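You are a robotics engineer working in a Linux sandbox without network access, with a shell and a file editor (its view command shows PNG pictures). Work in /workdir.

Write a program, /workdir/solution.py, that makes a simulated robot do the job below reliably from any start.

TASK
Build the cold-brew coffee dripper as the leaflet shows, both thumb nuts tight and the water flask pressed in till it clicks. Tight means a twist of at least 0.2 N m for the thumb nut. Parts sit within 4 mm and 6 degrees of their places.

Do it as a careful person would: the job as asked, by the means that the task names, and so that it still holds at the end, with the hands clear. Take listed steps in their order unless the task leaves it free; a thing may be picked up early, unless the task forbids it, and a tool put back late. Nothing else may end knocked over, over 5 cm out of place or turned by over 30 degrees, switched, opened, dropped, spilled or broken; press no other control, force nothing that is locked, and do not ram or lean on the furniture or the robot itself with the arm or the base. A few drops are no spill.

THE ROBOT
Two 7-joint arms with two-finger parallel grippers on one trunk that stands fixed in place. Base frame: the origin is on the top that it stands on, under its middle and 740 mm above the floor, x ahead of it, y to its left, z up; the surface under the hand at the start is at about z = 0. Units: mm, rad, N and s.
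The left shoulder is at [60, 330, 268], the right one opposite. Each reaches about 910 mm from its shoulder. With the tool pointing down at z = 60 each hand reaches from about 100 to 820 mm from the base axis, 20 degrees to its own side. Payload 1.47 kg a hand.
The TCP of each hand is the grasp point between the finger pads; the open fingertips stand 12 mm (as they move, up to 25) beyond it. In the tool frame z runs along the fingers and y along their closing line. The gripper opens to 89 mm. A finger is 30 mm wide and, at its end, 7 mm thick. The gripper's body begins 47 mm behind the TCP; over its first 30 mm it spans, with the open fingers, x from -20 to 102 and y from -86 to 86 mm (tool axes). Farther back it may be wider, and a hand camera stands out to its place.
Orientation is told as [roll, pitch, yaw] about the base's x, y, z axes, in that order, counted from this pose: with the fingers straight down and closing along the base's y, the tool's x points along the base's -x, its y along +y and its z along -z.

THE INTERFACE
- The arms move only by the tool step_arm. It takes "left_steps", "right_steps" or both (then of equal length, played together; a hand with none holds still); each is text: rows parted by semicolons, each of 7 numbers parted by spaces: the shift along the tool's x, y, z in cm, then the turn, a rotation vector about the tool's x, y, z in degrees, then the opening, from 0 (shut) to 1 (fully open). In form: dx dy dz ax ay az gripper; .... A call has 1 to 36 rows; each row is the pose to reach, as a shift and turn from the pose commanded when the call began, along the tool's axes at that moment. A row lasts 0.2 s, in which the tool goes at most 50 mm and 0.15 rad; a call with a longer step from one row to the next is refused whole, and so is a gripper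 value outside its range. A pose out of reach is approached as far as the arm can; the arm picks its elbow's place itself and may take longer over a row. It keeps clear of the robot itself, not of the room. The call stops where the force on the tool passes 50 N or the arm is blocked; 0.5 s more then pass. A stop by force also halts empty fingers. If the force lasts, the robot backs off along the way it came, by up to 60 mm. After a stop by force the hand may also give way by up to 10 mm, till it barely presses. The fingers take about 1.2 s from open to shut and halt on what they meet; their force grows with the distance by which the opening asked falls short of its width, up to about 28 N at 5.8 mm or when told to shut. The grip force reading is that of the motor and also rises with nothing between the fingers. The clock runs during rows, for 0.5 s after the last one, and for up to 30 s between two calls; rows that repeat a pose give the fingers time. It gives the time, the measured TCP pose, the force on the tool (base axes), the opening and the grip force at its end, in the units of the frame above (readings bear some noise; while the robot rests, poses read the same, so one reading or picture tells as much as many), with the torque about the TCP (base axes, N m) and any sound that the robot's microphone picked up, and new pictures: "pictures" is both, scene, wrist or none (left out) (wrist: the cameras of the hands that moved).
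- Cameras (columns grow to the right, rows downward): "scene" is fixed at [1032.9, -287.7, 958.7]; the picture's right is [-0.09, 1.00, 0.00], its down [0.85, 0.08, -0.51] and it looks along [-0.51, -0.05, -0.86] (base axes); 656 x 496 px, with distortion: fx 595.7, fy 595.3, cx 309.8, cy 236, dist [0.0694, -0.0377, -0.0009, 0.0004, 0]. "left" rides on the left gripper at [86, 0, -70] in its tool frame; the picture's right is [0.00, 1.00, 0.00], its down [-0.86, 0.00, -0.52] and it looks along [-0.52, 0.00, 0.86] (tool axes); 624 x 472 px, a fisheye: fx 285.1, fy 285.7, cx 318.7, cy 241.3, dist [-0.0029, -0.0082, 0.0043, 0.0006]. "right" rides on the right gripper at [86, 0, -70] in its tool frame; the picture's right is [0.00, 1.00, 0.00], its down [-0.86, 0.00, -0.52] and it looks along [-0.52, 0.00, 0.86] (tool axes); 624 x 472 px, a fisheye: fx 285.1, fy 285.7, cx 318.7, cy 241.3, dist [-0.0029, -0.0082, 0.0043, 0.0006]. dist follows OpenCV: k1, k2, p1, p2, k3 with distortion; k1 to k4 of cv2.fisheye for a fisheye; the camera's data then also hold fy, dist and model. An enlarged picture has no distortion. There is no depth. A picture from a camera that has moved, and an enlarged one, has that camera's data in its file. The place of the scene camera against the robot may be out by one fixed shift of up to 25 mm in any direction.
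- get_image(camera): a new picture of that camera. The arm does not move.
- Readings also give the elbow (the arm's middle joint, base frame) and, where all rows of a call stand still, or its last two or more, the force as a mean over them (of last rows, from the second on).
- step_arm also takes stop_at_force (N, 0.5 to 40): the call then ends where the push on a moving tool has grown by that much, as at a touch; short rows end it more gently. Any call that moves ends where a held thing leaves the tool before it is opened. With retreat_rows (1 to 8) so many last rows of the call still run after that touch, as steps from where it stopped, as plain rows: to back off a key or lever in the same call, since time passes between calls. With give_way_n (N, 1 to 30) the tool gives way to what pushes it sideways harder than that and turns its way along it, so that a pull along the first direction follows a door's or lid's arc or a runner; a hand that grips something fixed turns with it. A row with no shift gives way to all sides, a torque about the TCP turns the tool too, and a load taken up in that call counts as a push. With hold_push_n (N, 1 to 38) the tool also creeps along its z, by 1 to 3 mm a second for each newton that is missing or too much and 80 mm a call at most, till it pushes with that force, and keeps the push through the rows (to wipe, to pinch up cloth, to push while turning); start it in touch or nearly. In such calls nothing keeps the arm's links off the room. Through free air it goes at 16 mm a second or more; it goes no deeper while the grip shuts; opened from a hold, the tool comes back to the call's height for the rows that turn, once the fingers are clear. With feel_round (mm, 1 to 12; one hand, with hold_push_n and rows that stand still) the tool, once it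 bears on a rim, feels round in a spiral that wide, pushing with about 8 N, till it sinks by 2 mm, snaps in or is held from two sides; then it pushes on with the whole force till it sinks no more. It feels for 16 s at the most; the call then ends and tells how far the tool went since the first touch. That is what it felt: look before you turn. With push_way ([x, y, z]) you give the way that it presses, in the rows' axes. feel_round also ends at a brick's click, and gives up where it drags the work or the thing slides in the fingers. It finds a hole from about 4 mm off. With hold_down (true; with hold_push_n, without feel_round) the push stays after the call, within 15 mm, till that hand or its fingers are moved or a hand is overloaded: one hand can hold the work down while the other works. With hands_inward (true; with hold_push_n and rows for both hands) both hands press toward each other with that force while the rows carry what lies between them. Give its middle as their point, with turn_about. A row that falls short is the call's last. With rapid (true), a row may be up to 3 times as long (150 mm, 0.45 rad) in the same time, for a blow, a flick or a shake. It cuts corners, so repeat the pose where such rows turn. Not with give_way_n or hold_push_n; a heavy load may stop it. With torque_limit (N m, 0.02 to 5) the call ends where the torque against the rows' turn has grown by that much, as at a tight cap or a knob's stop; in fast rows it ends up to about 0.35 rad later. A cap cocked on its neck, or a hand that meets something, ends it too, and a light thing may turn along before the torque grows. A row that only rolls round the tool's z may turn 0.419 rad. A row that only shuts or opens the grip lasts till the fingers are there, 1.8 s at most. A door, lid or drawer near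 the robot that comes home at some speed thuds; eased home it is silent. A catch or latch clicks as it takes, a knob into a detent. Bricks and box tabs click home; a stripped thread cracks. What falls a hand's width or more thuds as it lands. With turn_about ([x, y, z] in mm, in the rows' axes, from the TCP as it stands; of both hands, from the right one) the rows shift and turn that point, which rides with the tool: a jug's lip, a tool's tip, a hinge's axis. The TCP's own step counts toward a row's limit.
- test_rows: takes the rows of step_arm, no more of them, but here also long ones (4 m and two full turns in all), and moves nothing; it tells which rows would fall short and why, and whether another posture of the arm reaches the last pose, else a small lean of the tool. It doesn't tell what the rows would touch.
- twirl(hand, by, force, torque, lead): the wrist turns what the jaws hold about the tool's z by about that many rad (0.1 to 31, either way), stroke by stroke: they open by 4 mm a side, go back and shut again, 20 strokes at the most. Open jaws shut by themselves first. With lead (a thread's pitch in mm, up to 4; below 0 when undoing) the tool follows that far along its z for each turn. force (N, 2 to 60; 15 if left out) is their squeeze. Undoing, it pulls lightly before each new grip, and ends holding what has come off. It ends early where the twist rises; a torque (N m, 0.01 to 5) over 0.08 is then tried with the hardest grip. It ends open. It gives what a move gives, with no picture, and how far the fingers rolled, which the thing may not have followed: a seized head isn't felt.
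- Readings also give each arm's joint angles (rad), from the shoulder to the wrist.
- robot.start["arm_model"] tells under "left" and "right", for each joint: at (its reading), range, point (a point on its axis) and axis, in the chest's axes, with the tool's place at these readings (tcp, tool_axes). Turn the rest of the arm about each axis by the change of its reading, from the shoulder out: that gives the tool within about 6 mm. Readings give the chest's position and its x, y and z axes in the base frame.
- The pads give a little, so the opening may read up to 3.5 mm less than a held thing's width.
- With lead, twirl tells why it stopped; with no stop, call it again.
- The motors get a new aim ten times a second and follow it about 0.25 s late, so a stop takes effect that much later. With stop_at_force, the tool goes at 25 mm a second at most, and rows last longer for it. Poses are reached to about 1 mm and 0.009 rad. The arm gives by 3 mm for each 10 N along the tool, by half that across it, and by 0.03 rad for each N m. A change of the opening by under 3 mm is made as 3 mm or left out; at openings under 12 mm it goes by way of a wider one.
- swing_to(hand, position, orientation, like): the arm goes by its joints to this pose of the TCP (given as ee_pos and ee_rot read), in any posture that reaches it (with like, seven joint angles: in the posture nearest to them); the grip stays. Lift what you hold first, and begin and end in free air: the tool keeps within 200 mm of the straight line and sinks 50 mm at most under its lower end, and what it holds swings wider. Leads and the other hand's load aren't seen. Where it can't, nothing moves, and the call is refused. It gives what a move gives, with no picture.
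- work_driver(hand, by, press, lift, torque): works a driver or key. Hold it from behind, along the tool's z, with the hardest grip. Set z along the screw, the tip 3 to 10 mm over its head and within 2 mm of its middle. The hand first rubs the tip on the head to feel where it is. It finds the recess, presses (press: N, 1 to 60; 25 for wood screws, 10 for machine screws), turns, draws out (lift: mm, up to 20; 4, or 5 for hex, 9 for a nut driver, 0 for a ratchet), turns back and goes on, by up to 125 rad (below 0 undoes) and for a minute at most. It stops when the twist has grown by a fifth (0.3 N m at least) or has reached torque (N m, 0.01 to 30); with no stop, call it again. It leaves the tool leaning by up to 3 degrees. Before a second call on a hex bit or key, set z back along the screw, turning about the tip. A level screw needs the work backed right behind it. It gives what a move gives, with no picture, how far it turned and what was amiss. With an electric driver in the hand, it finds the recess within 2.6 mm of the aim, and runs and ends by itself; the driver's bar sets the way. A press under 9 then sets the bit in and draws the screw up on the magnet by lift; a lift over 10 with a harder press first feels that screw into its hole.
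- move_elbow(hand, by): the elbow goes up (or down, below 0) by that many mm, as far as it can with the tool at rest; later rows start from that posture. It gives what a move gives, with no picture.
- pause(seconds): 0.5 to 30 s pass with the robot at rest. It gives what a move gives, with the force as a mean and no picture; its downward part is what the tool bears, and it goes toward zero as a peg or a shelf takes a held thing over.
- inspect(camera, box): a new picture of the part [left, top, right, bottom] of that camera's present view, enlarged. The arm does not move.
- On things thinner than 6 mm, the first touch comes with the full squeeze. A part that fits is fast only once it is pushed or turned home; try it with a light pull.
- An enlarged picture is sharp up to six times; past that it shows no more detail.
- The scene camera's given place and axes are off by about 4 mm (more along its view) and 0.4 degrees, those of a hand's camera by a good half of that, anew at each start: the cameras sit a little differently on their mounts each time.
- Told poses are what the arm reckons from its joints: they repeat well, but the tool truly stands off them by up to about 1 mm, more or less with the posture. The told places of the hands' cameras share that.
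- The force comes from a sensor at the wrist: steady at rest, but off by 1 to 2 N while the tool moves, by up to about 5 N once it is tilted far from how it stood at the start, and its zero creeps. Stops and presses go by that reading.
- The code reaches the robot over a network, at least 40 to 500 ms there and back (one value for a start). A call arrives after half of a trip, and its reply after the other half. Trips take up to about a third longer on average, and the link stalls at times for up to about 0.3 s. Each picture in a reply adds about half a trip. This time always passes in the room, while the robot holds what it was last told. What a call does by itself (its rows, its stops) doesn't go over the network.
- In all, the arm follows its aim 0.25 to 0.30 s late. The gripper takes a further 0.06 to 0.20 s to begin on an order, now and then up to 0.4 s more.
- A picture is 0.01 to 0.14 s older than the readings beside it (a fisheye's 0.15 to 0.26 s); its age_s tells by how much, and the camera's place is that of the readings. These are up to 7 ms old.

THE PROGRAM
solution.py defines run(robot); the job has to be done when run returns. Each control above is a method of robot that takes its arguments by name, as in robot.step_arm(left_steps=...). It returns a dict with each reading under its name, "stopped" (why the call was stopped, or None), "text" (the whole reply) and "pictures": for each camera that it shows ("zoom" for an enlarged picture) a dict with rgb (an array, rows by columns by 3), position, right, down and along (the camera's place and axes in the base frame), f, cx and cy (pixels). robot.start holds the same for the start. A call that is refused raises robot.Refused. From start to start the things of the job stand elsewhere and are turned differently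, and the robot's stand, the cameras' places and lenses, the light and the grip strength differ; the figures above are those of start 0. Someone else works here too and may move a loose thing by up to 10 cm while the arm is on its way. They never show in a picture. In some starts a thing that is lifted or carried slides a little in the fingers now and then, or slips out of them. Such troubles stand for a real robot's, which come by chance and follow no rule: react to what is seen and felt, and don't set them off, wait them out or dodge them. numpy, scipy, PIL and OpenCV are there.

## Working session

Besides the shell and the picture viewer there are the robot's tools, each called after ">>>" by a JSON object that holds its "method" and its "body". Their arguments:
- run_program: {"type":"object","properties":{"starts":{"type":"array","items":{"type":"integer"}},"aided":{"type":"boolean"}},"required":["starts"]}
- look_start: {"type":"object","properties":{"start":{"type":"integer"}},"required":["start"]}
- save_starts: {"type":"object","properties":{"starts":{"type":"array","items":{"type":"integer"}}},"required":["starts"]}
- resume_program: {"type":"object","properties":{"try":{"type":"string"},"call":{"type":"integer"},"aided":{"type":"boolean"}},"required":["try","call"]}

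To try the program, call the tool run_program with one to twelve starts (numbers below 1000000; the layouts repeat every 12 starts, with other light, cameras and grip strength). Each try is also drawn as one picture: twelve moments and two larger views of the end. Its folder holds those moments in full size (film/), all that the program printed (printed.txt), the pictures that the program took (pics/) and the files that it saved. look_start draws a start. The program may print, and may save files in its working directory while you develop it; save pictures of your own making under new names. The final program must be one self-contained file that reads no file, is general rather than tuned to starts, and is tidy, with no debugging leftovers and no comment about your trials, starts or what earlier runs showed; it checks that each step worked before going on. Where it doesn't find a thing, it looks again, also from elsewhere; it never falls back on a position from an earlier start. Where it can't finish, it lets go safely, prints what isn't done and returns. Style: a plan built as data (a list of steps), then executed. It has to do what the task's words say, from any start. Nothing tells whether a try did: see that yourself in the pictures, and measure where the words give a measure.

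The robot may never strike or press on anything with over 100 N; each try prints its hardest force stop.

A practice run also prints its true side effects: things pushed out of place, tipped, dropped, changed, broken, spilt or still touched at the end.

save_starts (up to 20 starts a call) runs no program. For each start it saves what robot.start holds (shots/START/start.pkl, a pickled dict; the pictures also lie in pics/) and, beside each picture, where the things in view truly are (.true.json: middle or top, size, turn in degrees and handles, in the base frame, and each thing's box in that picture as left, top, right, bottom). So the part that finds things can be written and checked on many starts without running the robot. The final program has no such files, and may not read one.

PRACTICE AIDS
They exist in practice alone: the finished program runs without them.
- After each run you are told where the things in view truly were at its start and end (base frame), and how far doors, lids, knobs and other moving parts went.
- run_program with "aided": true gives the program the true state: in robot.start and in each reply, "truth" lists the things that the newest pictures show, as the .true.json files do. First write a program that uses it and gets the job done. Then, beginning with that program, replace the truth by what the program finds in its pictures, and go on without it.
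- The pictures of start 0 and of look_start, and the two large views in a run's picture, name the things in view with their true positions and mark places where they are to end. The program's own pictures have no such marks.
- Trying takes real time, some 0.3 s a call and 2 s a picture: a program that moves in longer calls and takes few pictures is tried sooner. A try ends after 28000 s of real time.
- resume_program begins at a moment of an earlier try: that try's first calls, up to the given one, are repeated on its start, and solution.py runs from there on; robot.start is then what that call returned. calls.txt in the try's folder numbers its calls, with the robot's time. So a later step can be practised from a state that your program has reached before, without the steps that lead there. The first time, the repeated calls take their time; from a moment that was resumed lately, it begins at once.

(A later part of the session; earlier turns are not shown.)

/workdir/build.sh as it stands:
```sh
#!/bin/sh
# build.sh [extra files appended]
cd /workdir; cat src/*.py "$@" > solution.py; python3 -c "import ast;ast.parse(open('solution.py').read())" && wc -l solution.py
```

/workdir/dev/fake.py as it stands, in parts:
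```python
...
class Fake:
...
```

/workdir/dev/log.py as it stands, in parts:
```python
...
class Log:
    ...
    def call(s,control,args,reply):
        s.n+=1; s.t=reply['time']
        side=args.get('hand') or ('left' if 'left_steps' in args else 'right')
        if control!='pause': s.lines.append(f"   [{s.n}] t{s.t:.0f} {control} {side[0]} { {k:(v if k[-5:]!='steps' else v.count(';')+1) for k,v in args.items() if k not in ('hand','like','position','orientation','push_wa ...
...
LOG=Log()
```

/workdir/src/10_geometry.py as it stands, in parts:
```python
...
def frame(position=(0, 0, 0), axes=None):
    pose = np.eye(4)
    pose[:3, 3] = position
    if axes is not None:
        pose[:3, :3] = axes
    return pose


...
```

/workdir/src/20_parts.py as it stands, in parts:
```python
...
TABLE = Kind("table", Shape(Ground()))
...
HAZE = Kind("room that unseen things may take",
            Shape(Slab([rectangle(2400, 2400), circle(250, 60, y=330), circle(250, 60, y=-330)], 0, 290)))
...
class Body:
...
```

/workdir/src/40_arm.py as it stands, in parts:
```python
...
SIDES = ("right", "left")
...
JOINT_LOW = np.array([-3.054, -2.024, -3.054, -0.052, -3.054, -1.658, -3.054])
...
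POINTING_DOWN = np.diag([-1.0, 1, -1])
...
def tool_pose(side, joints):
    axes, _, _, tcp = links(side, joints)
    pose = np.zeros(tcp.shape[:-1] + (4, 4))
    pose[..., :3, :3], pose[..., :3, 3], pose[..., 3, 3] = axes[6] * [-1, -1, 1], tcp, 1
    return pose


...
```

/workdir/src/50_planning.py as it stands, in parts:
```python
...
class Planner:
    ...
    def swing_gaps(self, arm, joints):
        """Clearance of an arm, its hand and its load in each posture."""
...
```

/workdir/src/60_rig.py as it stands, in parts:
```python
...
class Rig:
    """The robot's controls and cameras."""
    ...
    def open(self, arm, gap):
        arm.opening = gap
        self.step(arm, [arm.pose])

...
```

```bash
cd /workdir && ./lg 017_start24 'step_arm r {1}' 230 | sed -n '/second post/,$p' | head -70
```

```text
===== set in the second post
   [178] t372 swing_to r {} -> [537.4, 119.4, 381.7] F[0.2, 0.2, -0.7] g42.2  
   [179] t375 swing_to r {} -> [431.2, -175.5, 97.8] F[0.4, -1.0, 0.3] g42.2  
  fit#24 track post | 0.91 p1.2 [-0.6  0.8  0.2] [ 0.2 -0.2  1.4]
   alikes [0.91 0.28 0.34 0.37 0.39 0.43 0.63 0.69 0.77 0.72 0.64 0.35 0.4  0.28 0.62]
   [182] t380 step_arm r {3, 'saf': 6} -> [438.9, -182.7, 74.8] F[0.3, -0.7, 0.7] g42.2  
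  fit#25 track post | 0.94 p1.2 [ 0.6 -0.6 -0.2] [ 0.   0.2 -1.1]
   alikes [0.94 0.29 0.31 0.33 0.36 0.45 0.59 0.8  0.85 0.8  0.7  0.67 0.42 0.49 0.34]
   [185] t386 step_arm r {9, 'saf': 6} -> [449.1, -194.2, 42.9] F[0.3, -0.8, 0.5] g42.2  
   [186] t387 step_arm r {1} -> [449.4, -193.4, 43.3] F[0.4, -0.8, 0.6] g16.0  
   [187] t390 step_arm r {5, 'saf': 15} -> [449.0, -193.8, 93.6] F[0.3, -0.8, -0.2] g16.0  
  fit#26 track_held post | 0.90 p1.2 [-1.1 -0.5  0.1] [-0.1 -0.9  0. ]
REFUSED Refused: it found no way there; nothing moved [ 0.34  0.43  0.4   2.06  2.29 -0.85 -1.02] [ 0.34  0.27  0.21  1.88  0.93  0.51 -0.7 ]
REFUSED Refused: it found no way there; nothing moved [ 0.34  0.43  0.4   2.06  2.29 -0.85 -1.02] [ 0.34 -0.25  0.21  1.88  0.93  0.3  -0.7 ]
   [190] t393 swing_to r {} -> [465.3, -200.7, 178.3] F[0.7, -1.0, 0.3] g16.0  
REFUSED Refused: it found no way there; nothing moved [ 0.33  0.25  0.41  2.06  2.29 -0.93 -1.01] [ 0.34  0.27  0.21  1.88  0.93  0.51 -0.7 ]
REFUSED Refused: it found no way there; nothing moved [ 0.33  0.25  0.41  2.06  2.29 -0.93 -1.01] [ 0.33 -0.05  0.22  1.88  0.93  0.39 -0.7 ]
   [191] t394 swing_to r {} -> [464.9, -212.5, 261.7] F[0.4, -0.8, 0.2] g16.0  
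REFUSED Refused: it found no way there; nothing moved [ 0.33  0.07  0.42  2.06  2.28 -1.   -1.01] [ 0.33 -0.05  0.22  1.88  0.93  0.39 -0.7 ]
   [192] t395 swing_to r {} -> [448.3, -227.9, 342.0] F[0.5, -0.9, 0.1] g16.0  
REFUSED Refused: it found no way there; nothing moved [ 0.33 -0.1   0.42  2.06  2.28 -1.07 -1.  ] [ 0.33 -0.14  0.22  1.89  0.92  0.35 -0.7 ]
NOWAY ([ 0.33, -0.1 ,  0.42,  2.06,  2.28, -1.07, -1.  ]) ([ 0.33,  0.46,  0.02,  1.71, -0.43,  2.02, -0.38])
SETBACK the right arm finds no way 
===== set in the second post
   [193] t396 step_arm r {1} -> [448.8, -227.6, 341.5] F[0.5, -0.9, 0.2] g16.0  
   [194] t398 swing_to r {} -> [449.2, -193.4, 91.3] F[0.2, -0.9, 0.3] g16.0  
  fit#27 track_held post | 0.91 p1.2 [-0.4 -0.  -0.1] [-0.1 -0.2 -0.1]
   [197] t402 step_arm r {6, 'saf': 5} -> [447.9, -193.6, 49.4] F[0.2, -0.9, 0.2] g16.0  
   [198] t405 step_arm r {15, 'saf': 5} -> [448.6, -193.3, 42.9] F[0.2, -0.8, 0.3] g16.0 row 11 TOUCH 
   [199] t406 step_arm r {1} -> [448.6, -193.2, 42.8] F[0.1, -0.9, 0.9] g42.2  
   [200] t409 step_arm r {6, 'saf': 8} -> [429.5, -174.5, 97.0] F[0.1, -0.8, 0.6] g42.2  
  fit#28 track post | 0.92 p1.2 [0.9 0.4 0.7] [0.1 0.4 1.8]
   alikes [0.92 0.35 0.36 0.36 0.46 0.56 0.64 0.72 0.76 0.7  0.62 0.53 0.41 0.58 0.41]
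   [203] t414 swing_to r {} -> [432.3, -173.4, 98.7] F[0.5, -0.5, 0.5] g42.2  
  fit#29 track post | 0.91 p1.2 [ 0.2  0.2 -0.1] [ 0.  -0.1 -0.2]
   alikes [0.91 0.37 0.31 0.34 0.44 0.53 0.61 0.71 0.74 0.7  0.65 0.58 0.41 0.36 0.47]
   [206] t419 step_arm r {3, 'saf': 6} -> [438.4, -181.3, 75.2] F[0.3, -0.7, 0.7] g42.2  
  fit#30 track post | 0.94 p1.2 [ 0.3 -0.6 -0.3] [ 0.   0.3 -0.9]
   alikes [0.94 0.29 0.27 0.28 0.43 0.47 0.6  0.71 0.83 0.71 0.64 0.61 0.46 0.46 0.54]
   [209] t424 step_arm r {9, 'saf': 6} -> [448.9, -192.9, 43.1] F[0.2, -0.6, 0.8] g42.2  
   [210] t426 step_arm r {1} -> [449.1, -193.1, 43.1] F[0.2, -0.5, 0.7] g16.0  
   [211] t428 step_arm r {5, 'saf': 15} -> [448.8, -192.0, 93.0] F[0.0, -0.8, 0.0] g16.0  
  fit#31 track_held post | 0.91 p1.2 [-0.8 -0.4 -0.3] [-0.3 -1.4 -0. ]
REFUSED Refused: it found no way there; nothing moved [ 0.16  0.48  0.62  2.07  2.19 -0.93 -0.93] [ 0.16  0.3   0.43  1.88  0.86  0.49 -0.63]
REFUSED Refused: it found no way there; nothing moved [ 0.16  0.48  0.62  2.07  2.19 -0.93 -0.93] [ 0.16 -0.22  0.43  1.88  0.86  0.28 -0.63]
   [214] t431 swing_to r {} -> [466.7, -203.7, 176.5] F[0.5, -0.8, 0.1] g16.0  
REFUSED Refused: it found no way there; nothing moved [ 0.15  0.3   0.64  2.06  2.19 -1.   -0.94] [ 0.16  0.3   0.43  1.88  0.86  0.49 -0.63]
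REFUSED Refused: it found no way there; nothing moved [ 0.15  0.3   0.64  2.06  2.19 -1.   -0.94] [ 0.16 -0.01  0.43  1.88  0.86  0.36 -0.63]
   [215] t433 swing_to r {} -> [467.3, -216.4, 261.4] F[0.5, -0.9, 0.2] g16.0  
REFUSED Refused: it found no way there; nothing moved [ 0.15  0.13  0.64  2.06  2.19 -1.07 -0.94] [ 0.16 -0.01  0.43  1.88  0.86  0.36 -0.63]
   [216] t434 swing_to r {} -> [450.9, -230.0, 342.9] F[0.2, -1.0, 0.4] g16.0  
REFUSED Refused: it found no way there; nothing moved [ 0.15 -0.05  0.64  2.05  2.2  -1.15 -0.94] [ 0.15 -0.1   0.44  1.88  0.86  0.33 -0.63]
NOWAY ([ 0.15, -0.05,  0.64,  2.05,  2.2 , -1.15, -0.94]) ([ 0.16,  0.47,  0.23,  1.7 , -0.48,  2.05, -0.32])
SETBACK the right arm finds no way 
===== set in the second post
   [217] t435 step_arm r {1} -> [451.2, -230.9, 342.8] F[0.4, -1.1, 0.5] g16.0  
   [218] t437 swing_to r {} -> [448.2, -192.6, 91.4] F[0.4, -1.0, 0.3] g16.0  
  fit#32 track_held post | 0.91 p1.2 [ 0.3 -0.1 -0.4] [ 0.1 -0.8 -0.1]
   [221] t440 step_arm r {6, 'saf': 5} -> [448.1, -192.8, 49.9] F[0.2, -0.7, 0.3] g16.0  
   [222] t443 step_arm r {15, 'saf': 5} -> [448.4, -192.7, 43.4] F[0.0, -0.3, 1.4] g16.0 row 11 TOUCH 
   [223] t445 step_arm r {1} -> [448.4, -192.6, 43.3] F[0.2, -0.8, 0.6] g42.2  
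   [224] t448 step_arm r {6, 'saf': 8} -> [429.7, -173.1, 97.8] F[0.3, -0.9, 0.9] g42.2  
  fit#33 track post | 0.94 p1.2 [1.2 0.3 0.5] [ 0.1  0.  -0.8]
   alikes [0.94 0.32 0.35 0.36 0.43 0.54 0.64 0.71 0.77 0.71 0.64 0.51 0.35 0.6  0.62]
   [227] t452 swing_to r {} -> [430.1, -175.7, 98.0] F[0.3, -0.7, 0.4] g42.2  
  fit#34 track post | 0.94 p1.2 [0.  0.5 0.4] [-0.  -0.1  1. ]
   alikes [0.94 0.39 0.3  0.29 0.41 0.54 0.62 0.74 0.75 0.73 0.67 0.6  0.4  0.4  0.35]
   [230] t457 step_arm r {3, 'saf': 6} -> [438.2, -182.1, 75.4] F[-0.2, -0.6, 0.8] g42.2  
  fit#35 track post | 0.94 p1.2 [ 0.2 -0.6 -0.2] [-0.   0.2 -0.8]
   alikes [0.94 0.32 0.27 0.32 0.44 0.48 0.6  0.73 0.82 0.79 0.7  0.66 0.52 0.38 0.42]
```

```bash
cd /workdir && grep -h "REFUSED" runs/017*/log.txt | sed 's/REFUSED Refused: //' | sort | uniq | awk 'NR%3==0' | cut -c1-200 | head -60; grep -c REFUSED runs/017*/log.txt; grep -c swing_to runs/017*/log.txt; head -5 runs/017_start24/calls.txt
```

```text
it found no way there; nothing moved [ 0.06 -0.03  0.75  2.08  2.12 -1.18 -0.87] [-0.1   0.12  0.33  1.91  1.3   0.38 -0.24]
it found no way there; nothing moved [ 0.07  0.33  0.75  2.09  2.12 -1.04 -0.87] [-0.09  0.3   0.33  1.91  1.3   0.45 -0.24]
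it found no way there; nothing moved [ 0.08  0.32  0.73  2.11  2.11 -1.02 -0.84] [-0.09  0.28  0.32  1.92  1.29  0.45 -0.23]
it found no way there; nothing moved [ 0.09  0.1   0.71  2.13  2.12 -1.04 -0.85] [ 0.12 -0.03  0.48  1.92  0.82  0.38 -0.59]
it found no way there; nothing moved [ 0.09  0.28  0.71  2.13  2.13 -0.97 -0.85] [ 0.12 -0.03  0.48  1.92  0.82  0.38 -0.59]
it found no way there; nothing moved [ 0.09  0.49  0.72  2.1   2.12 -0.95 -0.85] [-0.09  0.28  0.32  1.92  1.29  0.45 -0.23]
it found no way there; nothing moved [ 0.09 -0.08  0.71  2.13  2.13 -1.11 -0.85] [-0.08 -0.    0.31  1.94  1.3   0.37 -0.23]
it found no way there; nothing moved [ 0.1   0.46  0.7   2.13  2.13 -0.9  -0.85] [ 0.12 -0.24  0.47  1.92  0.82  0.3  -0.59]
it found no way there; nothing moved [ 0.11 -0.26  0.69  2.13  2.13 -1.19 -0.86] [-0.08 -0.09  0.31  1.93  1.3   0.33 -0.23]
it found no way there; nothing moved [ 0.13 -0.43  0.67  2.13  2.12 -1.26 -0.85] [ 0.14 -0.38  0.46  1.92  0.82  0.23 -0.59]
it found no way there; nothing moved [ 0.15  0.13  0.64  2.06  2.19 -1.07 -0.94] [ 0.16 -0.01  0.43  1.88  0.86  0.36 -0.63]
it found no way there; nothing moved [ 0.15 -0.05  0.64  2.05  2.2  -1.15 -0.94] [ 0.15 -0.1   0.44  1.88  0.86  0.33 -0.63]
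it found no way there; nothing moved [ 0.15 -0.61  0.66  2.13  2.11 -1.34 -0.84] [ 0.15 -0.77  0.45  1.92  0.81  0.07 -0.58]
it found no way there; nothing moved [ 0.17 -0.78  0.65  2.13  2.1  -1.43 -0.83] [ 0.15 -0.25  0.45  1.92  0.81  0.28 -0.58]
it found no way there; nothing moved [ 0.33  0.25  0.41  2.06  2.29 -0.93 -1.01] [ 0.33 -0.05  0.22  1.88  0.93  0.39 -0.7 ]
it found no way there; nothing moved [ 0.34  0.43  0.4   2.06  2.29 -0.85 -1.02] [ 0.34  0.27  0.21  1.88  0.93  0.51 -0.7 ]
it found no way there; nothing moved [ 0.34 -0.77  0.29  1.85  1.46 -0.82 -1.28] [-0.58 -0.88  0.33  2.12  1.05  0.05 -0.29]
it found no way there; nothing moved [ 0.89 -1.17  0.21  1.43  1.55 -1.34 -2.26] [-0.21 -0.99  0.12  1.77  0.77  0.12 -1.01]
it found no way there; nothing moved [ 0.89 -1.18  0.21  1.44  1.55 -1.33 -2.25] [-0.01 -1.04  0.19  1.66  0.73  0.02 -1.26]
it found no way there; nothing moved [ 0.89 -1.18  0.21  1.44  1.55 -1.33 -2.25] [-0.22 -1.3   0.11  1.77  0.78  0.01 -1.01]
it found no way there; nothing moved [ 0.91 -0.99  0.22  1.43  1.53 -1.28 -2.26] [-0.2  -0.9   0.12  1.76  0.76  0.15 -1.01]
it found no way there; nothing moved [ 0.96 -0.61  0.23  1.41  1.49 -1.18 -2.28] [-0.19 -0.8   0.12  1.76  0.75  0.17 -1.02]
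it found no way there; nothing moved [ 1.35  0.51 -0.53  2.14 -0.78  1.21  2.49] [ 1.13  0.37 -0.59  2.08 -0.24  1.03 -0.88]
it found no way there; nothing moved [-0.38 -0.57 -0.81  2.37 -2.72 -0.94  1.03] [-0.2  -0.67 -0.15  2.76 -0.43  0.26  1.1 ]
it found no way there; nothing moved [-0.38 -0.57 -0.81  2.37 -2.72 -0.94  1.03] [-0.4  -0.88 -0.54  2.19 -1.11 -0.11  1.29]
runs/017_start24/log.txt:66
runs/017_start25/log.txt:0
runs/017_start26/log.txt:0
runs/017_start27/log.txt:0
runs/017_start30/log.txt:6
runs/017_start33/log.txt:4
runs/017_start24/log.txt:98
runs/017_start25/log.txt:114
runs/017_start26/log.txt:58
runs/017_start27/log.txt:58
runs/017_start30/log.txt:118
runs/017_start33/log.txt:235
1 1.2 s step_arm
2 3.2 s swing_to
3 6.5 s swing_to
4 7.6 s pause
5 7.7 s get_image
```

```bash
cd /workdir && ./lg 017_start30 'step_arm r {1}' 200 | sed -n '/set in the flask/,$p' | head -45; ls dev; cat dev/v.py dev/t8.py
```

```text
===== set in the flask
   [472] t1181 step_arm r {1} -> [353.8, -269.1, 338.6] F[-1.0, -0.7, -0.2] g83.6  
   [473] t1184 swing_to r {} -> [560.1, -371.0, 346.4] F[-0.8, -0.8, -0.2] g83.6  
   [474] t1186 swing_to r {} -> [208.3, -408.0, 263.8] F[-0.8, -1.2, -0.4] g83.6  
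   [475] t1188 swing_to r {} -> [206.8, -299.5, 178.1] F[-0.8, -1.1, 0.1] g83.6  
   [476] t1189 swing_to r {} -> [178.6, -299.9, 98.9] F[-0.7, -0.6, -0.3] g83.6  
  fit#132 track flask | 0.80 p3 [ 2.4 -3.5  0.8] [-0.   0.3 -0. ]
   [479] t1192 step_arm r {3, 'saf': 6} -> [173.6, -289.7, 79.3] F[-0.6, -0.9, 0.0] g83.6  
  fit#133 track flask | 0.82 p1.2 [0.2 0.3 0.2] [ 0.  -0.1  0. ]
   [482] t1196 step_arm r {9, 'saf': 6} -> [162.7, -272.1, 51.1] F[-0.2, -0.4, 0.0] g83.6  
   [483] t1198 step_arm r {1} -> [162.5, -272.0, 51.1] F[-0.7, -0.7, 0.2] g58.0  
   [484] t1201 step_arm r {5, 'saf': 15} -> [162.1, -271.8, 100.7] F[-0.8, -0.9, -0.9] g58.0  
  fit#134 track_held flask | 0.81 p1.2 [-0.2 -0.5 -0.1] [-0.2 -0.2 -0. ]
NOWAY ([-0.28,  0.1 , -0.19,  2.75, -2.71, -0.94,  1.39]) ([-0.21, -0.66, -0.41,  2.56,  1.  ,  1.64,  1.18])
SETBACK the right arm finds no way 
===== set in the flask
   [487] t1204 step_arm r {1} -> [162.4, -271.9, 101.3] F[-0.6, -0.3, -0.9] g58.0  
   [488] t1206 step_arm r {3, 'saf': 20} -> [172.0, -287.9, 124.7] F[-0.6, -0.4, -1.0] g58.0  
   [489] t1207 swing_to r {} -> [162.0, -272.1, 100.9] F[-1.0, -0.5, -0.6] g58.0  
  fit#135 track_held flask | 0.81 p1.2 [-0.   0.1 -0. ] [0. 0. 0.]
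   [492] t1210 step_arm r {6, 'saf': 5} -> [162.0, -271.7, 58.7] F[-0.7, -0.6, -0.7] g58.0  
   [493] t1214 step_arm r {15, 'saf': 5} -> [162.0, -271.6, 51.1] F[-0.8, -0.8, 0.4] g58.0 row 13 TOUCH 
   [494] t1215 step_arm r {1} -> [162.0, -271.5, 51.1] F[-0.9, -0.6, 0.0] g74.0  
   [495] t1218 step_arm r {6, 'saf': 8} -> [182.3, -303.4, 97.9] F[-0.9, -0.8, -0.2] g74.0  
  fit#136 track flask | 0.82 p1.2 [-0.2 -0.3 -0.3] [-0.2  0.3 -0. ]
   [498] t1222 swing_to r {} -> [182.4, -302.5, 98.2] F[-0.4, -0.7, -0.5] g74.0  
  fit#137 track flask | 0.82 p1.2 [-0.  -0.1  0.1] [ 0.  -0.1  0. ]
   [501] t1225 step_arm r {3, 'saf': 6} -> [174.0, -289.5, 78.5] F[-0.8, -0.5, -0.1] g74.0  
  fit#138 track flask | 0.82 p1.2 [ 0.2  0.1 -0.2] [-0.  0. -0.]
   [504] t1229 step_arm r {9, 'saf': 6} -> [162.6, -270.6, 51.7] F[-1.0, -0.6, -0.1] g74.0  
   [505] t1231 step_arm r {1} -> [162.6, -270.8, 51.9] F[-0.8, -1.0, 0.3] g58.4  
   [506] t1234 step_arm r {5, 'saf': 15} -> [161.4, -270.9, 101.4] F[-1.2, -0.4, -1.1] g58.4  
  fit#139 track_held flask | 0.81 p1.2 [ 0.  -0.3  0.2] [0.7 0.1 0. ]
NOWAY ([-0.26,  0.1 , -0.22,  2.76, -2.71, -0.94,  1.39]) ([-0.45, -0.35, -0.18,  2.34,  0.99,  1.97,  0.95])
SETBACK the right arm finds no way 
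===== set in the flask
   [509] t1236 step_arm r {1} -> [161.5, -271.0, 102.1] F[-0.9, -0.4, -0.8] g58.4  
   [510] t1238 step_arm r {3, 'saf': 20} -> [171.7, -286.9, 125.5] F[-0.9, -0.5, -1.1] g58.4  
   [511] t1239 swing_to r {} -> [163.0, -271.0, 101.5] F[-0.8, 0.0, -0.6] g58.4  
  fit#140 track_held flask | 0.81 p1.2 [-0. -0. -0.] [ 0. -0. -0.]
   [514] t1243 step_arm r {6, 'saf': 5} -> [164.1, -270.8, 59.5] F[-0.7, -0.5, -1.0] g58.4  
   [515] t1246 step_arm r {16, 'saf': 5} -> [163.7, -270.9, 51.6] F[-0.3, -0.8, 0.7] g58.4 row 12 TOUCH 
   [516] t1248 step_arm r {1} -> [163.7, -271.0, 51.5] F[-0.5, -0.3, 0.0] g84.0  
   [517] t1250 step_arm r {6, 'saf': 8} -> [183.3, -302.4, 98.7] F[-1.2, -0.6, -0.3] g84.4  
  fit#141 track flask | 0.82 p1.2 [-0.3 -0.1 -0.2] [-0.2  0.2  0. ]
base.py
cal0r.pkl
cal7.pkl
col.pkl
col.py
fake.py
fv.py
grid.py
kin.py
leaf.py
lib0.py
log.py
m1.py
m2.py
m3.py
m4.py
m5.py
m6.py
meas.py
mkref.py
mont.py
only_survey.py
p1.py
quick.py
ref.pkl
ref.py
refdata.py
sub.py
survey0.py
sv.py
t1.py
t10.py
t11.py
t12.py
t13.py
t14.py
t15.py
t2.py
t3.py
t4.py
t5.py
t6.py
t7.py
t8.py
t9.py
v.py
x1.py
import sys,glob,pickle
from PIL import Image, ImageDraw
exec(''.join(open(f).read() for f in sorted(glob.glob('/workdir/src/*.py'))))
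np.set_printoptions(precision=3,suppress=True,linewidth=160)
def L(f): return pickle.load(open(f,'rb'))
def told(p): return frame(p['position'],Rotation.from_matrix(np.array([p['right'],p['down'],p['along']]).T).as_matrix())
def draw(view,bodies,spacing=1.5,scale=1,gain=1.3,others=()):
    im=np.clip(view.rgb*gain,0,255).astype('u1')
    if scale!=1: im=cv2.resize(im,None,fx=scale,fy=scale,interpolation=cv2.INTER_CUBIC)
    for k,(s,p) in enumerate(bodies):
        pts,_=visible_edges(s,p,view,others,spacing)
        for u in (view.project(to_world(p,pts))+.5)*scale-.5:
            cv2.circle(im,tuple(int(round(a*16)) for a in u),10,[(255,0,0),(0,255,0),(0,255,255),(255,0,255)][k%4],-1,cv2.LINE_AA,4)
    return im
def tile(ims,cols,out='/workdir/pics/m.png',size=None):
    if size: ims=[cv2.resize(i,(size,int(size*i.shape[0]/i.shape[1])),interpolation=cv2.INTER_AREA) for i in ims]
    h=max(i.shape[0] for i in ims);w=max(i.shape[1] for i in ims)
    W=np.zeros((h*((len(ims)+cols-1)//cols),w*min(cols,len(ims)),3),'u1')
    for k,i in enumerate(ims): W[k//cols*h:k//cols*h+i.shape[0],k%cols*w:k%cols*w+i.shape[1]]=i
    Image.fromarray(W).save(out)
from fv import *
def restore(run,i,held=None):
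    e,vs=getfit(run,i); s=int(glob.glob(f'/workdir/runs/{run}*')[0].split('start')[1])
    names={k.name:k for k in globals().values() if isinstance(k,Kind)}
    bodies=[Body(names[n],p) for n,p in e['bodies']]
    st=L(f'/workdir/shots/{s%12}/start.pkl'); arms={k:Arm(k,st) for k in SIDES}; pl=Planner(bodies,arms)
    for k,(pose,q,gap) in e['arms'].items():
        a=arms[k]; a.pose,a.joints,a.gap=pose,q,gap
        for b in bodies:
            if b.kind.grip and abs(gap-b.kind.grip[2])<4 and np.linalg.norm(b.middle-pose[:3,3])<60: a.held=b; a.grip=inverse(pose)@b.pose
    return e,vs,bodies,pl,arms
if __name__=='__main__':
    e,vs,bodies,pl,arms=restore('012',11); a=arms['right']
    P=[b for b in bodies if b.kind is PLINTH][0]
    v=pl.placing('right',a.held,[Seat(P.pose@frame((-SPAN,0,8)),28)],a.grip)
    print(a.joints,v.lift_joints,v.pose,v.cost)
    t=time.time(); r=pl.route(a,v.lift_joints); print(r,time.time()-t,[tool_pose('right',q)[:3,3] for q in r])
```

```bash
cd /workdir/dev && cat > t16.py <<'EOF'
from v import *
import re
seen=set()
for f in glob.glob('/workdir/runs/017*/log.txt'):
    for l in open(f):
        if l.startswith('REFUSED'):
            a,b=[np.array(x.split(),float) for x in re.findall(r'\[([^\]]*)\]',l)]
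            key=tuple(np.round(np.r_[a,b]*2))
            if key in seen: continue
            seen.add(key)
            path=np.linspace(a,b,40); P=tool_pose('right',path); p=P[:,:3,3]
            d=np.linalg.norm(p-np.linspace(p[0],p[-1],40),axis=1).max()
            print(a[[4,5,6]],b[[1,4,5,6]],p[0].round(),p[-1].round(),'z',P[-1,:3,2].round(2),'dev %.0f sink %.0f'%(d,p[[0,-1],2].min()-p[:,2].min()))
EOF
python3 t16.py; cat fake.py | head -80
```

```text
[ 2.67 -0.77 -1.83] [-0.18  2.08  0.13 -0.62] [ 152. -155.  132.] [374. 119. 315.] z [ 0.39  0.8  -0.45] dev 59 sink 0
[-1.11  1.24  2.4 ] [0.49 0.16 1.36 0.19] [ 623. -100.  171.] [ 492. -175.   94.] z [-0.46  0.   -0.89] dev 57 sink 3
[-0.78  1.21  2.49] [ 0.37 -0.24  1.03 -0.88] [ 452. -162.   89.] [ 471. -159.   90.] z [-0.01 -0.47 -0.88] dev 13 sink 8
[-2.72 -0.94  1.03] [-0.68 -0.86  0.19  1.28] [ 266. -530.  302.] [ 460. -531.  367.] z [ 0.74 -0.4  -0.55] dev 110 sink 0
[-2.72 -0.94  1.03] [-0.79 -0.94  0.03  1.59] [ 266. -530.  302.] [ 390. -647.  519.] z [ 0.81 -0.54 -0.22] dev 91 sink 0
[-2.72 -0.94  1.03] [-0.83 -0.74  0.22  1.04] [ 266. -530.  302.] [ 390. -604.  575.] z [ 0.75 -0.63 -0.22] dev 110 sink 0
[-2.72 -0.94  1.03] [-0.88 -1.11 -0.11  1.29] [ 266. -530.  302.] [ 259. -661.  735.] z [ 0.7  -0.67  0.25] dev 93 sink 0
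[-2.72 -0.94  1.03] [-0.65 -1.07  0.17  1.19] [ 266. -530.  302.] [ 420. -640.  469.] z [ 0.68 -0.64 -0.37] dev 88 sink 0
[-2.72 -0.94  1.03] [-0.67 -0.43  0.26  1.1 ] [ 266. -530.  302.] [ 463. -462.  305.] z [ 0.67 -0.27 -0.69] dev 151 sink 0
[ 2.29 -0.85 -1.02] [ 0.27  0.93  0.51 -0.7 ] [ 450. -195.   94.] [595.  44. 255.] z [ 0.27  0.67 -0.7 ] dev 106 sink 0
[ 2.29 -0.85 -1.02] [-0.25  0.93  0.3  -0.7 ] [ 450. -195.   94.] [551. -13. 603.] z [ 0.69  0.68 -0.25] dev 132 sink 0
[ 2.29 -0.93 -1.01] [ 0.27  0.93  0.51 -0.7 ] [ 465. -203.  179.] [595.  44. 255.] z [ 0.27  0.67 -0.7 ] dev 108 sink 0
[ 2.29 -0.93 -1.01] [-0.05  0.93  0.39 -0.7 ] [ 465. -203.  179.] [590.  19. 470.] z [ 0.56  0.69 -0.46] dev 107 sink 0
[ 2.19 -0.93 -0.93] [ 0.3   0.86  0.49 -0.63] [ 448. -196.   93.] [587.  57. 250.] z [ 0.24  0.68 -0.69] dev 108 sink 0
[ 2.19 -0.93 -0.93] [-0.22  0.86  0.28 -0.63] [ 448. -196.   93.] [547.  19. 580.] z [ 0.68  0.67 -0.3 ] dev 134 sink 0
[ 2.19 -1.07 -0.94] [-0.01  0.86  0.36 -0.63] [ 468. -213.  260.] [587.  38. 448.] z [ 0.54  0.68 -0.5 ] dev 103 sink 0
[ 2.12 -0.95 -0.85] [ 0.28  1.29  0.45 -0.23] [ 448. -192.   95.] [ 690. -150.  249.] z [ 0.55  0.6  -0.58] dev 70 sink 0
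[ 2.11 -1.02 -0.84] [-0.03  1.29  0.33 -0.23] [ 466. -207.  173.] [ 677. -169.  444.] z [ 0.77  0.51 -0.39] dev 74 sink 0
[ 2.11 -1.09 -0.84] [ 0.19  1.29  0.42 -0.23] [ 468. -220.  258.] [ 691. -151.  306.] z [ 0.61  0.58 -0.53] dev 65 sink 1
[ 2.12 -1.04 -0.87] [ 0.3   1.3   0.45 -0.24] [ 465. -203.  176.] [ 691. -144.  243.] z [ 0.54  0.61 -0.58] dev 66 sink 3
[ 2.12 -1.04 -0.87] [-0.01  1.29  0.33 -0.24] [ 465. -203.  176.] [ 684. -175.  438.] z [ 0.77  0.5  -0.39] dev 74 sink 0
[ 2.13 -1.1  -0.88] [ 0.21  1.29  0.42 -0.24] [ 467. -218.  257.] [ 696. -157.  299.] z [ 0.61  0.58 -0.54] dev 66 sink 2
[ 2.13 -1.19 -0.86] [-0.22  1.3   0.28 -0.23] [ 420. -249.  417.] [ 638. -185.  548.] z [ 0.86  0.45 -0.24] dev 59 sink 0
[ 2.12 -1.27 -0.85] [-0.31  1.3   0.25 -0.23] [ 376. -267.  484.] [ 612. -189.  606.] z [ 0.89  0.43 -0.15] dev 60 sink 0
[ 2.12 -1.27 -0.85] [-0.18  1.29  0.29 -0.23] [ 376. -267.  484.] [ 648. -183.  530.] z [ 0.85  0.46 -0.27] dev 65 sink 0
[ 2.12 -1.26 -0.85] [-0.38  0.82  0.23 -0.59] [ 378. -265.  483.] [497.  10. 645.] z [ 0.74  0.64 -0.19] dev 97 sink 0
[ 2.12 -1.26 -0.85] [-0.16  0.82  0.32 -0.59] [ 378. -265.  483.] [556.  31. 514.] z [ 0.62  0.66 -0.42] dev 109 sink 0
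[ 2.11 -1.34 -0.84] [-0.77  0.81  0.07 -0.58] [ 318. -282.  542.] [315. -44. 833.] z [0.77 0.57 0.28] dev 92 sink 0
[ 2.1  -1.43 -0.83] [-0.25  0.81  0.28 -0.58] [ 249. -303.  583.] [536.  22. 570.] z [ 0.68  0.65 -0.33] dev 131 sink 0
[ 2.1  -1.43 -0.83] [-0.88  1.05  0.05 -0.29] [ 249. -303.  583.] [ 411. -384.  779.] z [ 0.94 -0.24  0.26] dev 67 sink 0
[ 1.46 -0.82 -1.28] [-0.88  1.05  0.05 -0.29] [ 290. -326.  851.] [ 411. -384.  779.] z [ 0.94 -0.24  0.26] dev 48 sink 0
[ 1.46 -0.82 -1.28] [-0.88  0.73  0.35 -0.52] [ 290. -326.  851.] [ 379. -387.  821.] z [ 0.98 -0.15  0.17] dev 67 sink 0
[ 1.49 -1.18 -2.28] [-0.63  0.01  1.67  0.24] [ 253. -332.  891.] [ 129. -600.  400.] z [ 0. -0. -1.] dev 363 sink 0
[ 1.49 -1.18 -2.28] [-0.8   0.75  0.17 -1.02] [ 253. -332.  891.] [ 323. -323.  935.] z [0.89 0.06 0.45] dev 94 sink 0
[ 1.51 -1.23 -2.27] [-0.8   0.75  0.17 -1.02] [ 184. -435.  886.] [ 323. -323.  935.] z [0.89 0.06 0.45] dev 122 sink 0
[ 1.53 -1.28 -2.26] [-0.9   0.76  0.15 -1.01] [ 117. -533.  858.] [ 253. -315.  960.] z [0.83 0.05 0.55] dev 144 sink 0
[ 1.55 -1.34 -2.26] [-1.3   0.78  0.01 -1.01] [  54. -618.  808.] [ -49. -284.  984.] z [0.47 0.01 0.88] dev 145 sink 0
[ 1.55 -1.34 -2.26] [-0.86  0.94  0.11 -1.2 ] [  54. -618.  808.] [ 269. -326.  963.] z [0.74 0.31 0.59] dev 119 sink 0
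[ 1.55 -1.33 -2.25] [-1.08  0.78  0.1  -1.01] [  52. -619.  808.] [ 124. -307.  984.] z [0.7  0.02 0.71] dev 157 sink 0
[ 1.55 -1.33 -2.25] [-1.3   0.78  0.01 -1.01] [  52. -619.  808.] [ -49. -284.  984.] z [0.47 0.01 0.88] dev 144 sink 0
[ 1.55 -1.33 -2.25] [-1.04  0.73  0.02 -1.26] [  52. -619.  808.] [  70. -253. 1016.] z [0.58 0.2  0.79] dev 145 sink 0
[ 1.55 -1.33 -2.25] [-1.15  1.01  0.25 -0.81] [  52. -619.  808.] [ 196. -408.  891.] z [ 0.84 -0.09  0.54] dev 152 sink 0
"""kinematic stand-in for the robot, to shake out code"""
from v import *
import json,time
class Fake:
    class Refused(Exception): pass
    def __init__(s,n):
        s.start=L(f'/workdir/shots/{n}/start.pkl'); s.start['truth']=json.load(open(f'/workdir/shots/{n}/pics/000_scene.true.json'))['things']
        s.r=dict(s.start); s.n=0
    def swing_to(s,hand,position,orientation,like):
        s.r[hand+'_ee_pos']=position; s.r[hand+'_ee_rot']=orientation; s.r[hand+'_joint angles']=like; s.n+=1; s.r['time']+=1; return s.r
    def pause(s,seconds): return s.r
    def get_image(s,camera): return s.r
    def inspect(s,camera,box): return {'pictures':{'zoom':s.r['pictures'][camera]}}
    def step_arm(s,**k):
        side='left' if 'left_steps' in k else 'right'; row=np.array(k[side+'_steps'].split(';')[-1].split(),float)
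        p=frame(s.r[side+'_ee_pos'],Rotation.from_euler('xyz',s.r[side+'_ee_rot']).as_matrix()@POINTING_DOWN); g=p@frame(row[:3]*10,turn(np.radians(row[3:6])))
        q=follow(side,np.array(s.r[side+'_joint angles']),straight(p,g))
        s.r[side+'_ee_pos']=g[:3,3]; s.r[side+'_ee_rot']=Rotation.from_matrix(g[:3,:3]@POINTING_DOWN).as_euler('xyz')
        if q is not None: s.r[side+'_joint angles']=q[-1]
        s.r[side+'_finger_gap']=row[6]*88.9; return s.r
    def twirl(s,**k): return s.r
```

```bash
cd /workdir && cat > dev/x_swing.py <<'EOF'
def run(robot):
    bodies=[Body(TABLE,frame()),Body(HAZE,frame())]
    rig=Rig(robot,bodies); pl=rig.planner
    for c in (rig.withdraw,rig.park):
        for s in SIDES[::-1]: c(rig.arms[s])
    arm=rig.arms['right']; rec=[]
    rnd=np.random.default_rng(int(robot.start['right_ee_pos'][0]*10))
    def go(q):
        pose=tool_pose('right',q); a=arm.joints.copy(); t0=LOG.t
        ang=Rotation.from_matrix(pose[:3,:3]@POINTING_DOWN).as_euler('xyz')
        try:
            r=rig.call('swing_to',hand='right',position=pose[:3,3].tolist(),orientation=ang.tolist(),like=q.tolist())
            rec.append((a,q,arm.joints.copy(),r['stopped'],LOG.t-t0)); return True
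        except robot.Refused as e:
            rec.append((a,q,None,str(e),0)); return False
    n=0
    for it in range(20000):
        q=np.array([rnd.uniform(-.6,1),rnd.uniform(-.9,.3),rnd.uniform(-.7,.7),rnd.uniform(1.2,2.6),0,0,0])
        q[4:]=np.clip(arm.joints[4:]+rnd.normal(0,1,3)*[1.2,1,1.5],JOINT_LOW[4:]+.15,[2.9,2.3,2.9])
        p=tool_pose('right',q)
        if p[2,3]<400 or p[2,2]>.5 or p[0,3]<150 or pl.swing_gaps(arm,q[None])[0]<25: continue
        path=np.linspace(arm.joints,q,30); pp=tool_pose('right',path)[:,:3,3]
        if np.linalg.norm(pp-np.linspace(pp[0],pp[-1],30),axis=1).max()>230 or pl.swing_gaps(arm,path).min()<5: continue
        n+=go(q)
        if n>=90 or len(rec)>250: break
    pickle.dump(rec,open('rec.pkl','wb')); print(len(rec),n)
EOF
./build.sh dev/log.py dev/x_swing.py
```

```text
2453 solution.py
```

>>> {"method": "run_program", "body": {"starts": [0,1], "aided": true}}

```text
start 0: the program ran to its end; ended at 8 s after 3 calls; force stops 0; side effects: none; picture: runs/018_start0/film.png
truly, at the start (base frame, mm): stepped post middle [438.0, -184.0, 27.0], turned 51.0 degrees; stepped post middle [484.0, -138.0, 27.0], turned 51.0 degrees; small carafe middle [196.0, -309.0, 44.0], turned 161.0 degrees; wide shelf middle [509.0, -396.0, 24.0], turned -135.0 degrees; grounds glass middle [225.0, -95.0, 46.0], turned 175.0 degrees; drip sieve middle [378.0, 0.0, 31.0], turned -56.0 degrees; narrow shelf middle [587.0, -474.0, 24.0], turned -135.0 degrees; drip valve middle [170.0, -218.0, 34.0], turned -98.0 degrees; flask lid middle [77.0, -112.0, 26.0], turned 15.0 degrees; thumb nut middle [709.0, -375.0, 19.0], turned -100.0 degrees; thumb nut middle [697.0, -249.0, 8.0], turned 62.0 degrees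; water flask middle [200.0, 70.0, 40.0], turned -165.0 degrees; dripper leaflet middle [377.0, -683.0, 133.0], turned 137.0 degrees; dripper plinth middle [354.0, -269.0, 30.0], turned 135.0 degrees; dripper parts board middle [396.0, -226.0, 20.0], turned 135.0 degrees
truly, at the end (base frame, mm): stepped post middle [438.0, -184.0, 27.0], turned 51.0 degrees; stepped post middle [484.0, -138.0, 27.0], turned 51.0 degrees; small carafe middle [196.0, -309.0, 44.0], turned 161.0 degrees; wide shelf middle [509.0, -396.0, 24.0], turned -135.0 degrees; grounds glass middle [225.0, -95.0, 46.0], turned 175.0 degrees; drip sieve middle [378.0, 0.0, 31.0], turned -56.0 degrees; narrow shelf middle [587.0, -474.0, 24.0], turned -135.0 degrees; drip valve middle [170.0, -218.0, 34.0], turned -98.0 degrees; flask lid middle [77.0, -112.0, 26.0], turned 15.0 degrees; thumb nut middle [709.0, -375.0, 19.0], turned -100.0 degrees; thumb nut middle [697.0, -249.0, 8.0], turned 62.0 degrees; water flask middle [200.0, 70.0, 40.0], turned -165.0 degrees; filter jug middle [-10.0, -915.0, 235.0], turned -135.0 degrees; dripper leaflet middle [377.0, -683.0, 133.0], turned 137.0 degrees
0 0

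start 1: the program ran to its end; ended at 6 s after 2 calls; force stops 0; side effects: none; picture: runs/018_start1/film.png
truly, at the start (base frame, mm): stepped post middle [438.0, -184.0, 27.0], turned 51.0 degrees; stepped post middle [484.0, -138.0, 27.0], turned 51.0 degrees; small carafe middle [127.0, -230.0, 45.0], turned -125.0 degrees; wide shelf middle [509.0, -396.0, 24.0], turned -135.0 degrees; grounds glass middle [262.0, -85.0, 46.0], turned 135.0 degrees; drip sieve middle [185.0, -153.0, 31.0], turned -174.0 degrees; narrow shelf middle [587.0, -474.0, 24.0], turned -135.0 degrees; drip valve middle [246.0, 11.0, 34.0], turned -59.0 degrees; flask lid middle [113.0, -85.0, 26.0], turned 135.0 degrees; thumb nut middle [450.0, -21.0, 8.0], turned 45.0 degrees; thumb nut middle [629.0, -232.0, 19.0], turned 2.0 degrees; water flask middle [328.0, -30.0, 40.0], turned 175.0 degrees; dripper leaflet middle [402.0, -713.0, 133.0], turned 140.0 degrees; dripper plinth middle [354.0, -269.0, 30.0], turned 135.0 degrees; dripper parts board middle [396.0, -226.0, 20.0], turned 135.0 degrees
truly, at the end (base frame, mm): stepped post middle [438.0, -184.0, 27.0], turned 51.0 degrees; stepped post middle [484.0, -138.0, 27.0], turned 51.0 degrees; small carafe middle [127.0, -230.0, 45.0], turned -125.0 degrees; wide shelf middle [509.0, -396.0, 24.0], turned -135.0 degrees; grounds glass middle [262.0, -85.0, 46.0], turned 135.0 degrees; drip sieve middle [185.0, -153.0, 31.0], turned -174.0 degrees; narrow shelf middle [587.0, -474.0, 24.0], turned -135.0 degrees; drip valve middle [246.0, 11.0, 34.0], turned -59.0 degrees; flask lid middle [113.0, -85.0, 26.0], turned 135.0 degrees; thumb nut middle [450.0, -21.0, 8.0], turned 45.0 degrees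; thumb nut middle [629.0, -232.0, 19.0], turned 2.0 degrees; water flask middle [328.0, -30.0, 40.0], turned 175.0 degrees; water filter funnel middle [-28.0, -933.0, 339.0], turned -135.0 degrees; filter jug middle [-10.0, -915.0, 235.0], turned -135.0 degrees; dripper leaflet middle [402.0, -713.0, 133.0], turned 140.0 degrees
0 0
```

```bash
cd /workdir && sed -i 's/\[0\]<25: continue/[0]<20: continue/' dev/x_swing.py && cd dev && cat > t17.py <<'EOF'
from fake import *
exec(open('log.py').read()); exec(open('x_swing.py').read())
LOG.call=lambda *a: None
f=Fake(0); f.r['text']=''; f.r['stopped']=None
t=time.time(); run(f); print(time.time()-t)
EOF
python3 t17.py; cd .. && ./build.sh dev/log.py dev/x_swing.py
```

```text
2453 solution.pyTraceback (most recent call last):
  File "/workdir/dev/t17.py", line 5, in <module>
    t=time.time(); run(f); print(time.time()-t)
                   ~~~^^^
  File "<string>", line 5, in run
  File "<string>", line 1547, in withdraw
  File "<string>", line 1525, in step
  File "<string>", line 1511, in call
NameError: name 'LOG' is not defined
```

```bash
cd /workdir/dev && cat > t17.py <<'EOF'
import v
from fake import *
exec(open('log.py').read(),v.__dict__); exec(open('x_swing.py').read(),v.__dict__)
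v.LOG.call=lambda *a: None
f=Fake(0); f.r['text']=''; f.r['stopped']=None
t=time.time(); v.run(f); print(time.time()-t)
EOF
python3 t17.py
```

```text
90 90
0.8117241859436035
```

>>> {"method": "run_program", "body": {"starts": [0], "aided": true}}

```text
start 0: the program ran to its end; ended at 251 s after 94 calls; force stops 0; side effects: none; picture: runs/019_start0/film.png
truly, at the start (base frame, mm): stepped post middle [438.0, -184.0, 27.0], turned 51.0 degrees; stepped post middle [484.0, -138.0, 27.0], turned 51.0 degrees; small carafe middle [196.0, -309.0, 44.0], turned 161.0 degrees; wide shelf middle [509.0, -396.0, 24.0], turned -135.0 degrees; grounds glass middle [225.0, -95.0, 46.0], turned 175.0 degrees; drip sieve middle [378.0, 0.0, 31.0], turned -56.0 degrees; narrow shelf middle [587.0, -474.0, 24.0], turned -135.0 degrees; drip valve middle [170.0, -218.0, 34.0], turned -98.0 degrees; flask lid middle [77.0, -112.0, 26.0], turned 15.0 degrees; thumb nut middle [709.0, -375.0, 19.0], turned -100.0 degrees; thumb nut middle [697.0, -249.0, 8.0], turned 62.0 degrees; water flask middle [200.0, 70.0, 40.0], turned -165.0 degrees; dripper leaflet middle [377.0, -683.0, 133.0], turned 137.0 degrees; dripper plinth middle [354.0, -269.0, 30.0], turned 135.0 degrees; dripper parts board middle [396.0, -226.0, 20.0], turned 135.0 degrees
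truly, at the end (base frame, mm): stepped post middle [438.0, -184.0, 27.0], turned 51.0 degrees; stepped post middle [484.0, -138.0, 27.0], turned 51.0 degrees; small carafe middle [196.0, -309.0, 44.0], turned 161.0 degrees; wide shelf middle [509.0, -396.0, 24.0], turned -135.0 degrees; grounds glass middle [225.0, -95.0, 46.0], turned 175.0 degrees; drip sieve middle [378.0, 0.0, 31.0], turned -56.0 degrees; narrow shelf middle [587.0, -474.0, 24.0], turned -135.0 degrees; drip valve middle [170.0, -218.0, 34.0], turned -98.0 degrees; flask lid middle [77.0, -112.0, 26.0], turned 15.0 degrees; thumb nut middle [709.0, -375.0, 19.0], turned -100.0 degrees; thumb nut middle [697.0, -249.0, 8.0], turned 62.0 degrees; water flask middle [200.0, 70.0, 40.0], turned -165.0 degrees
91 90
```

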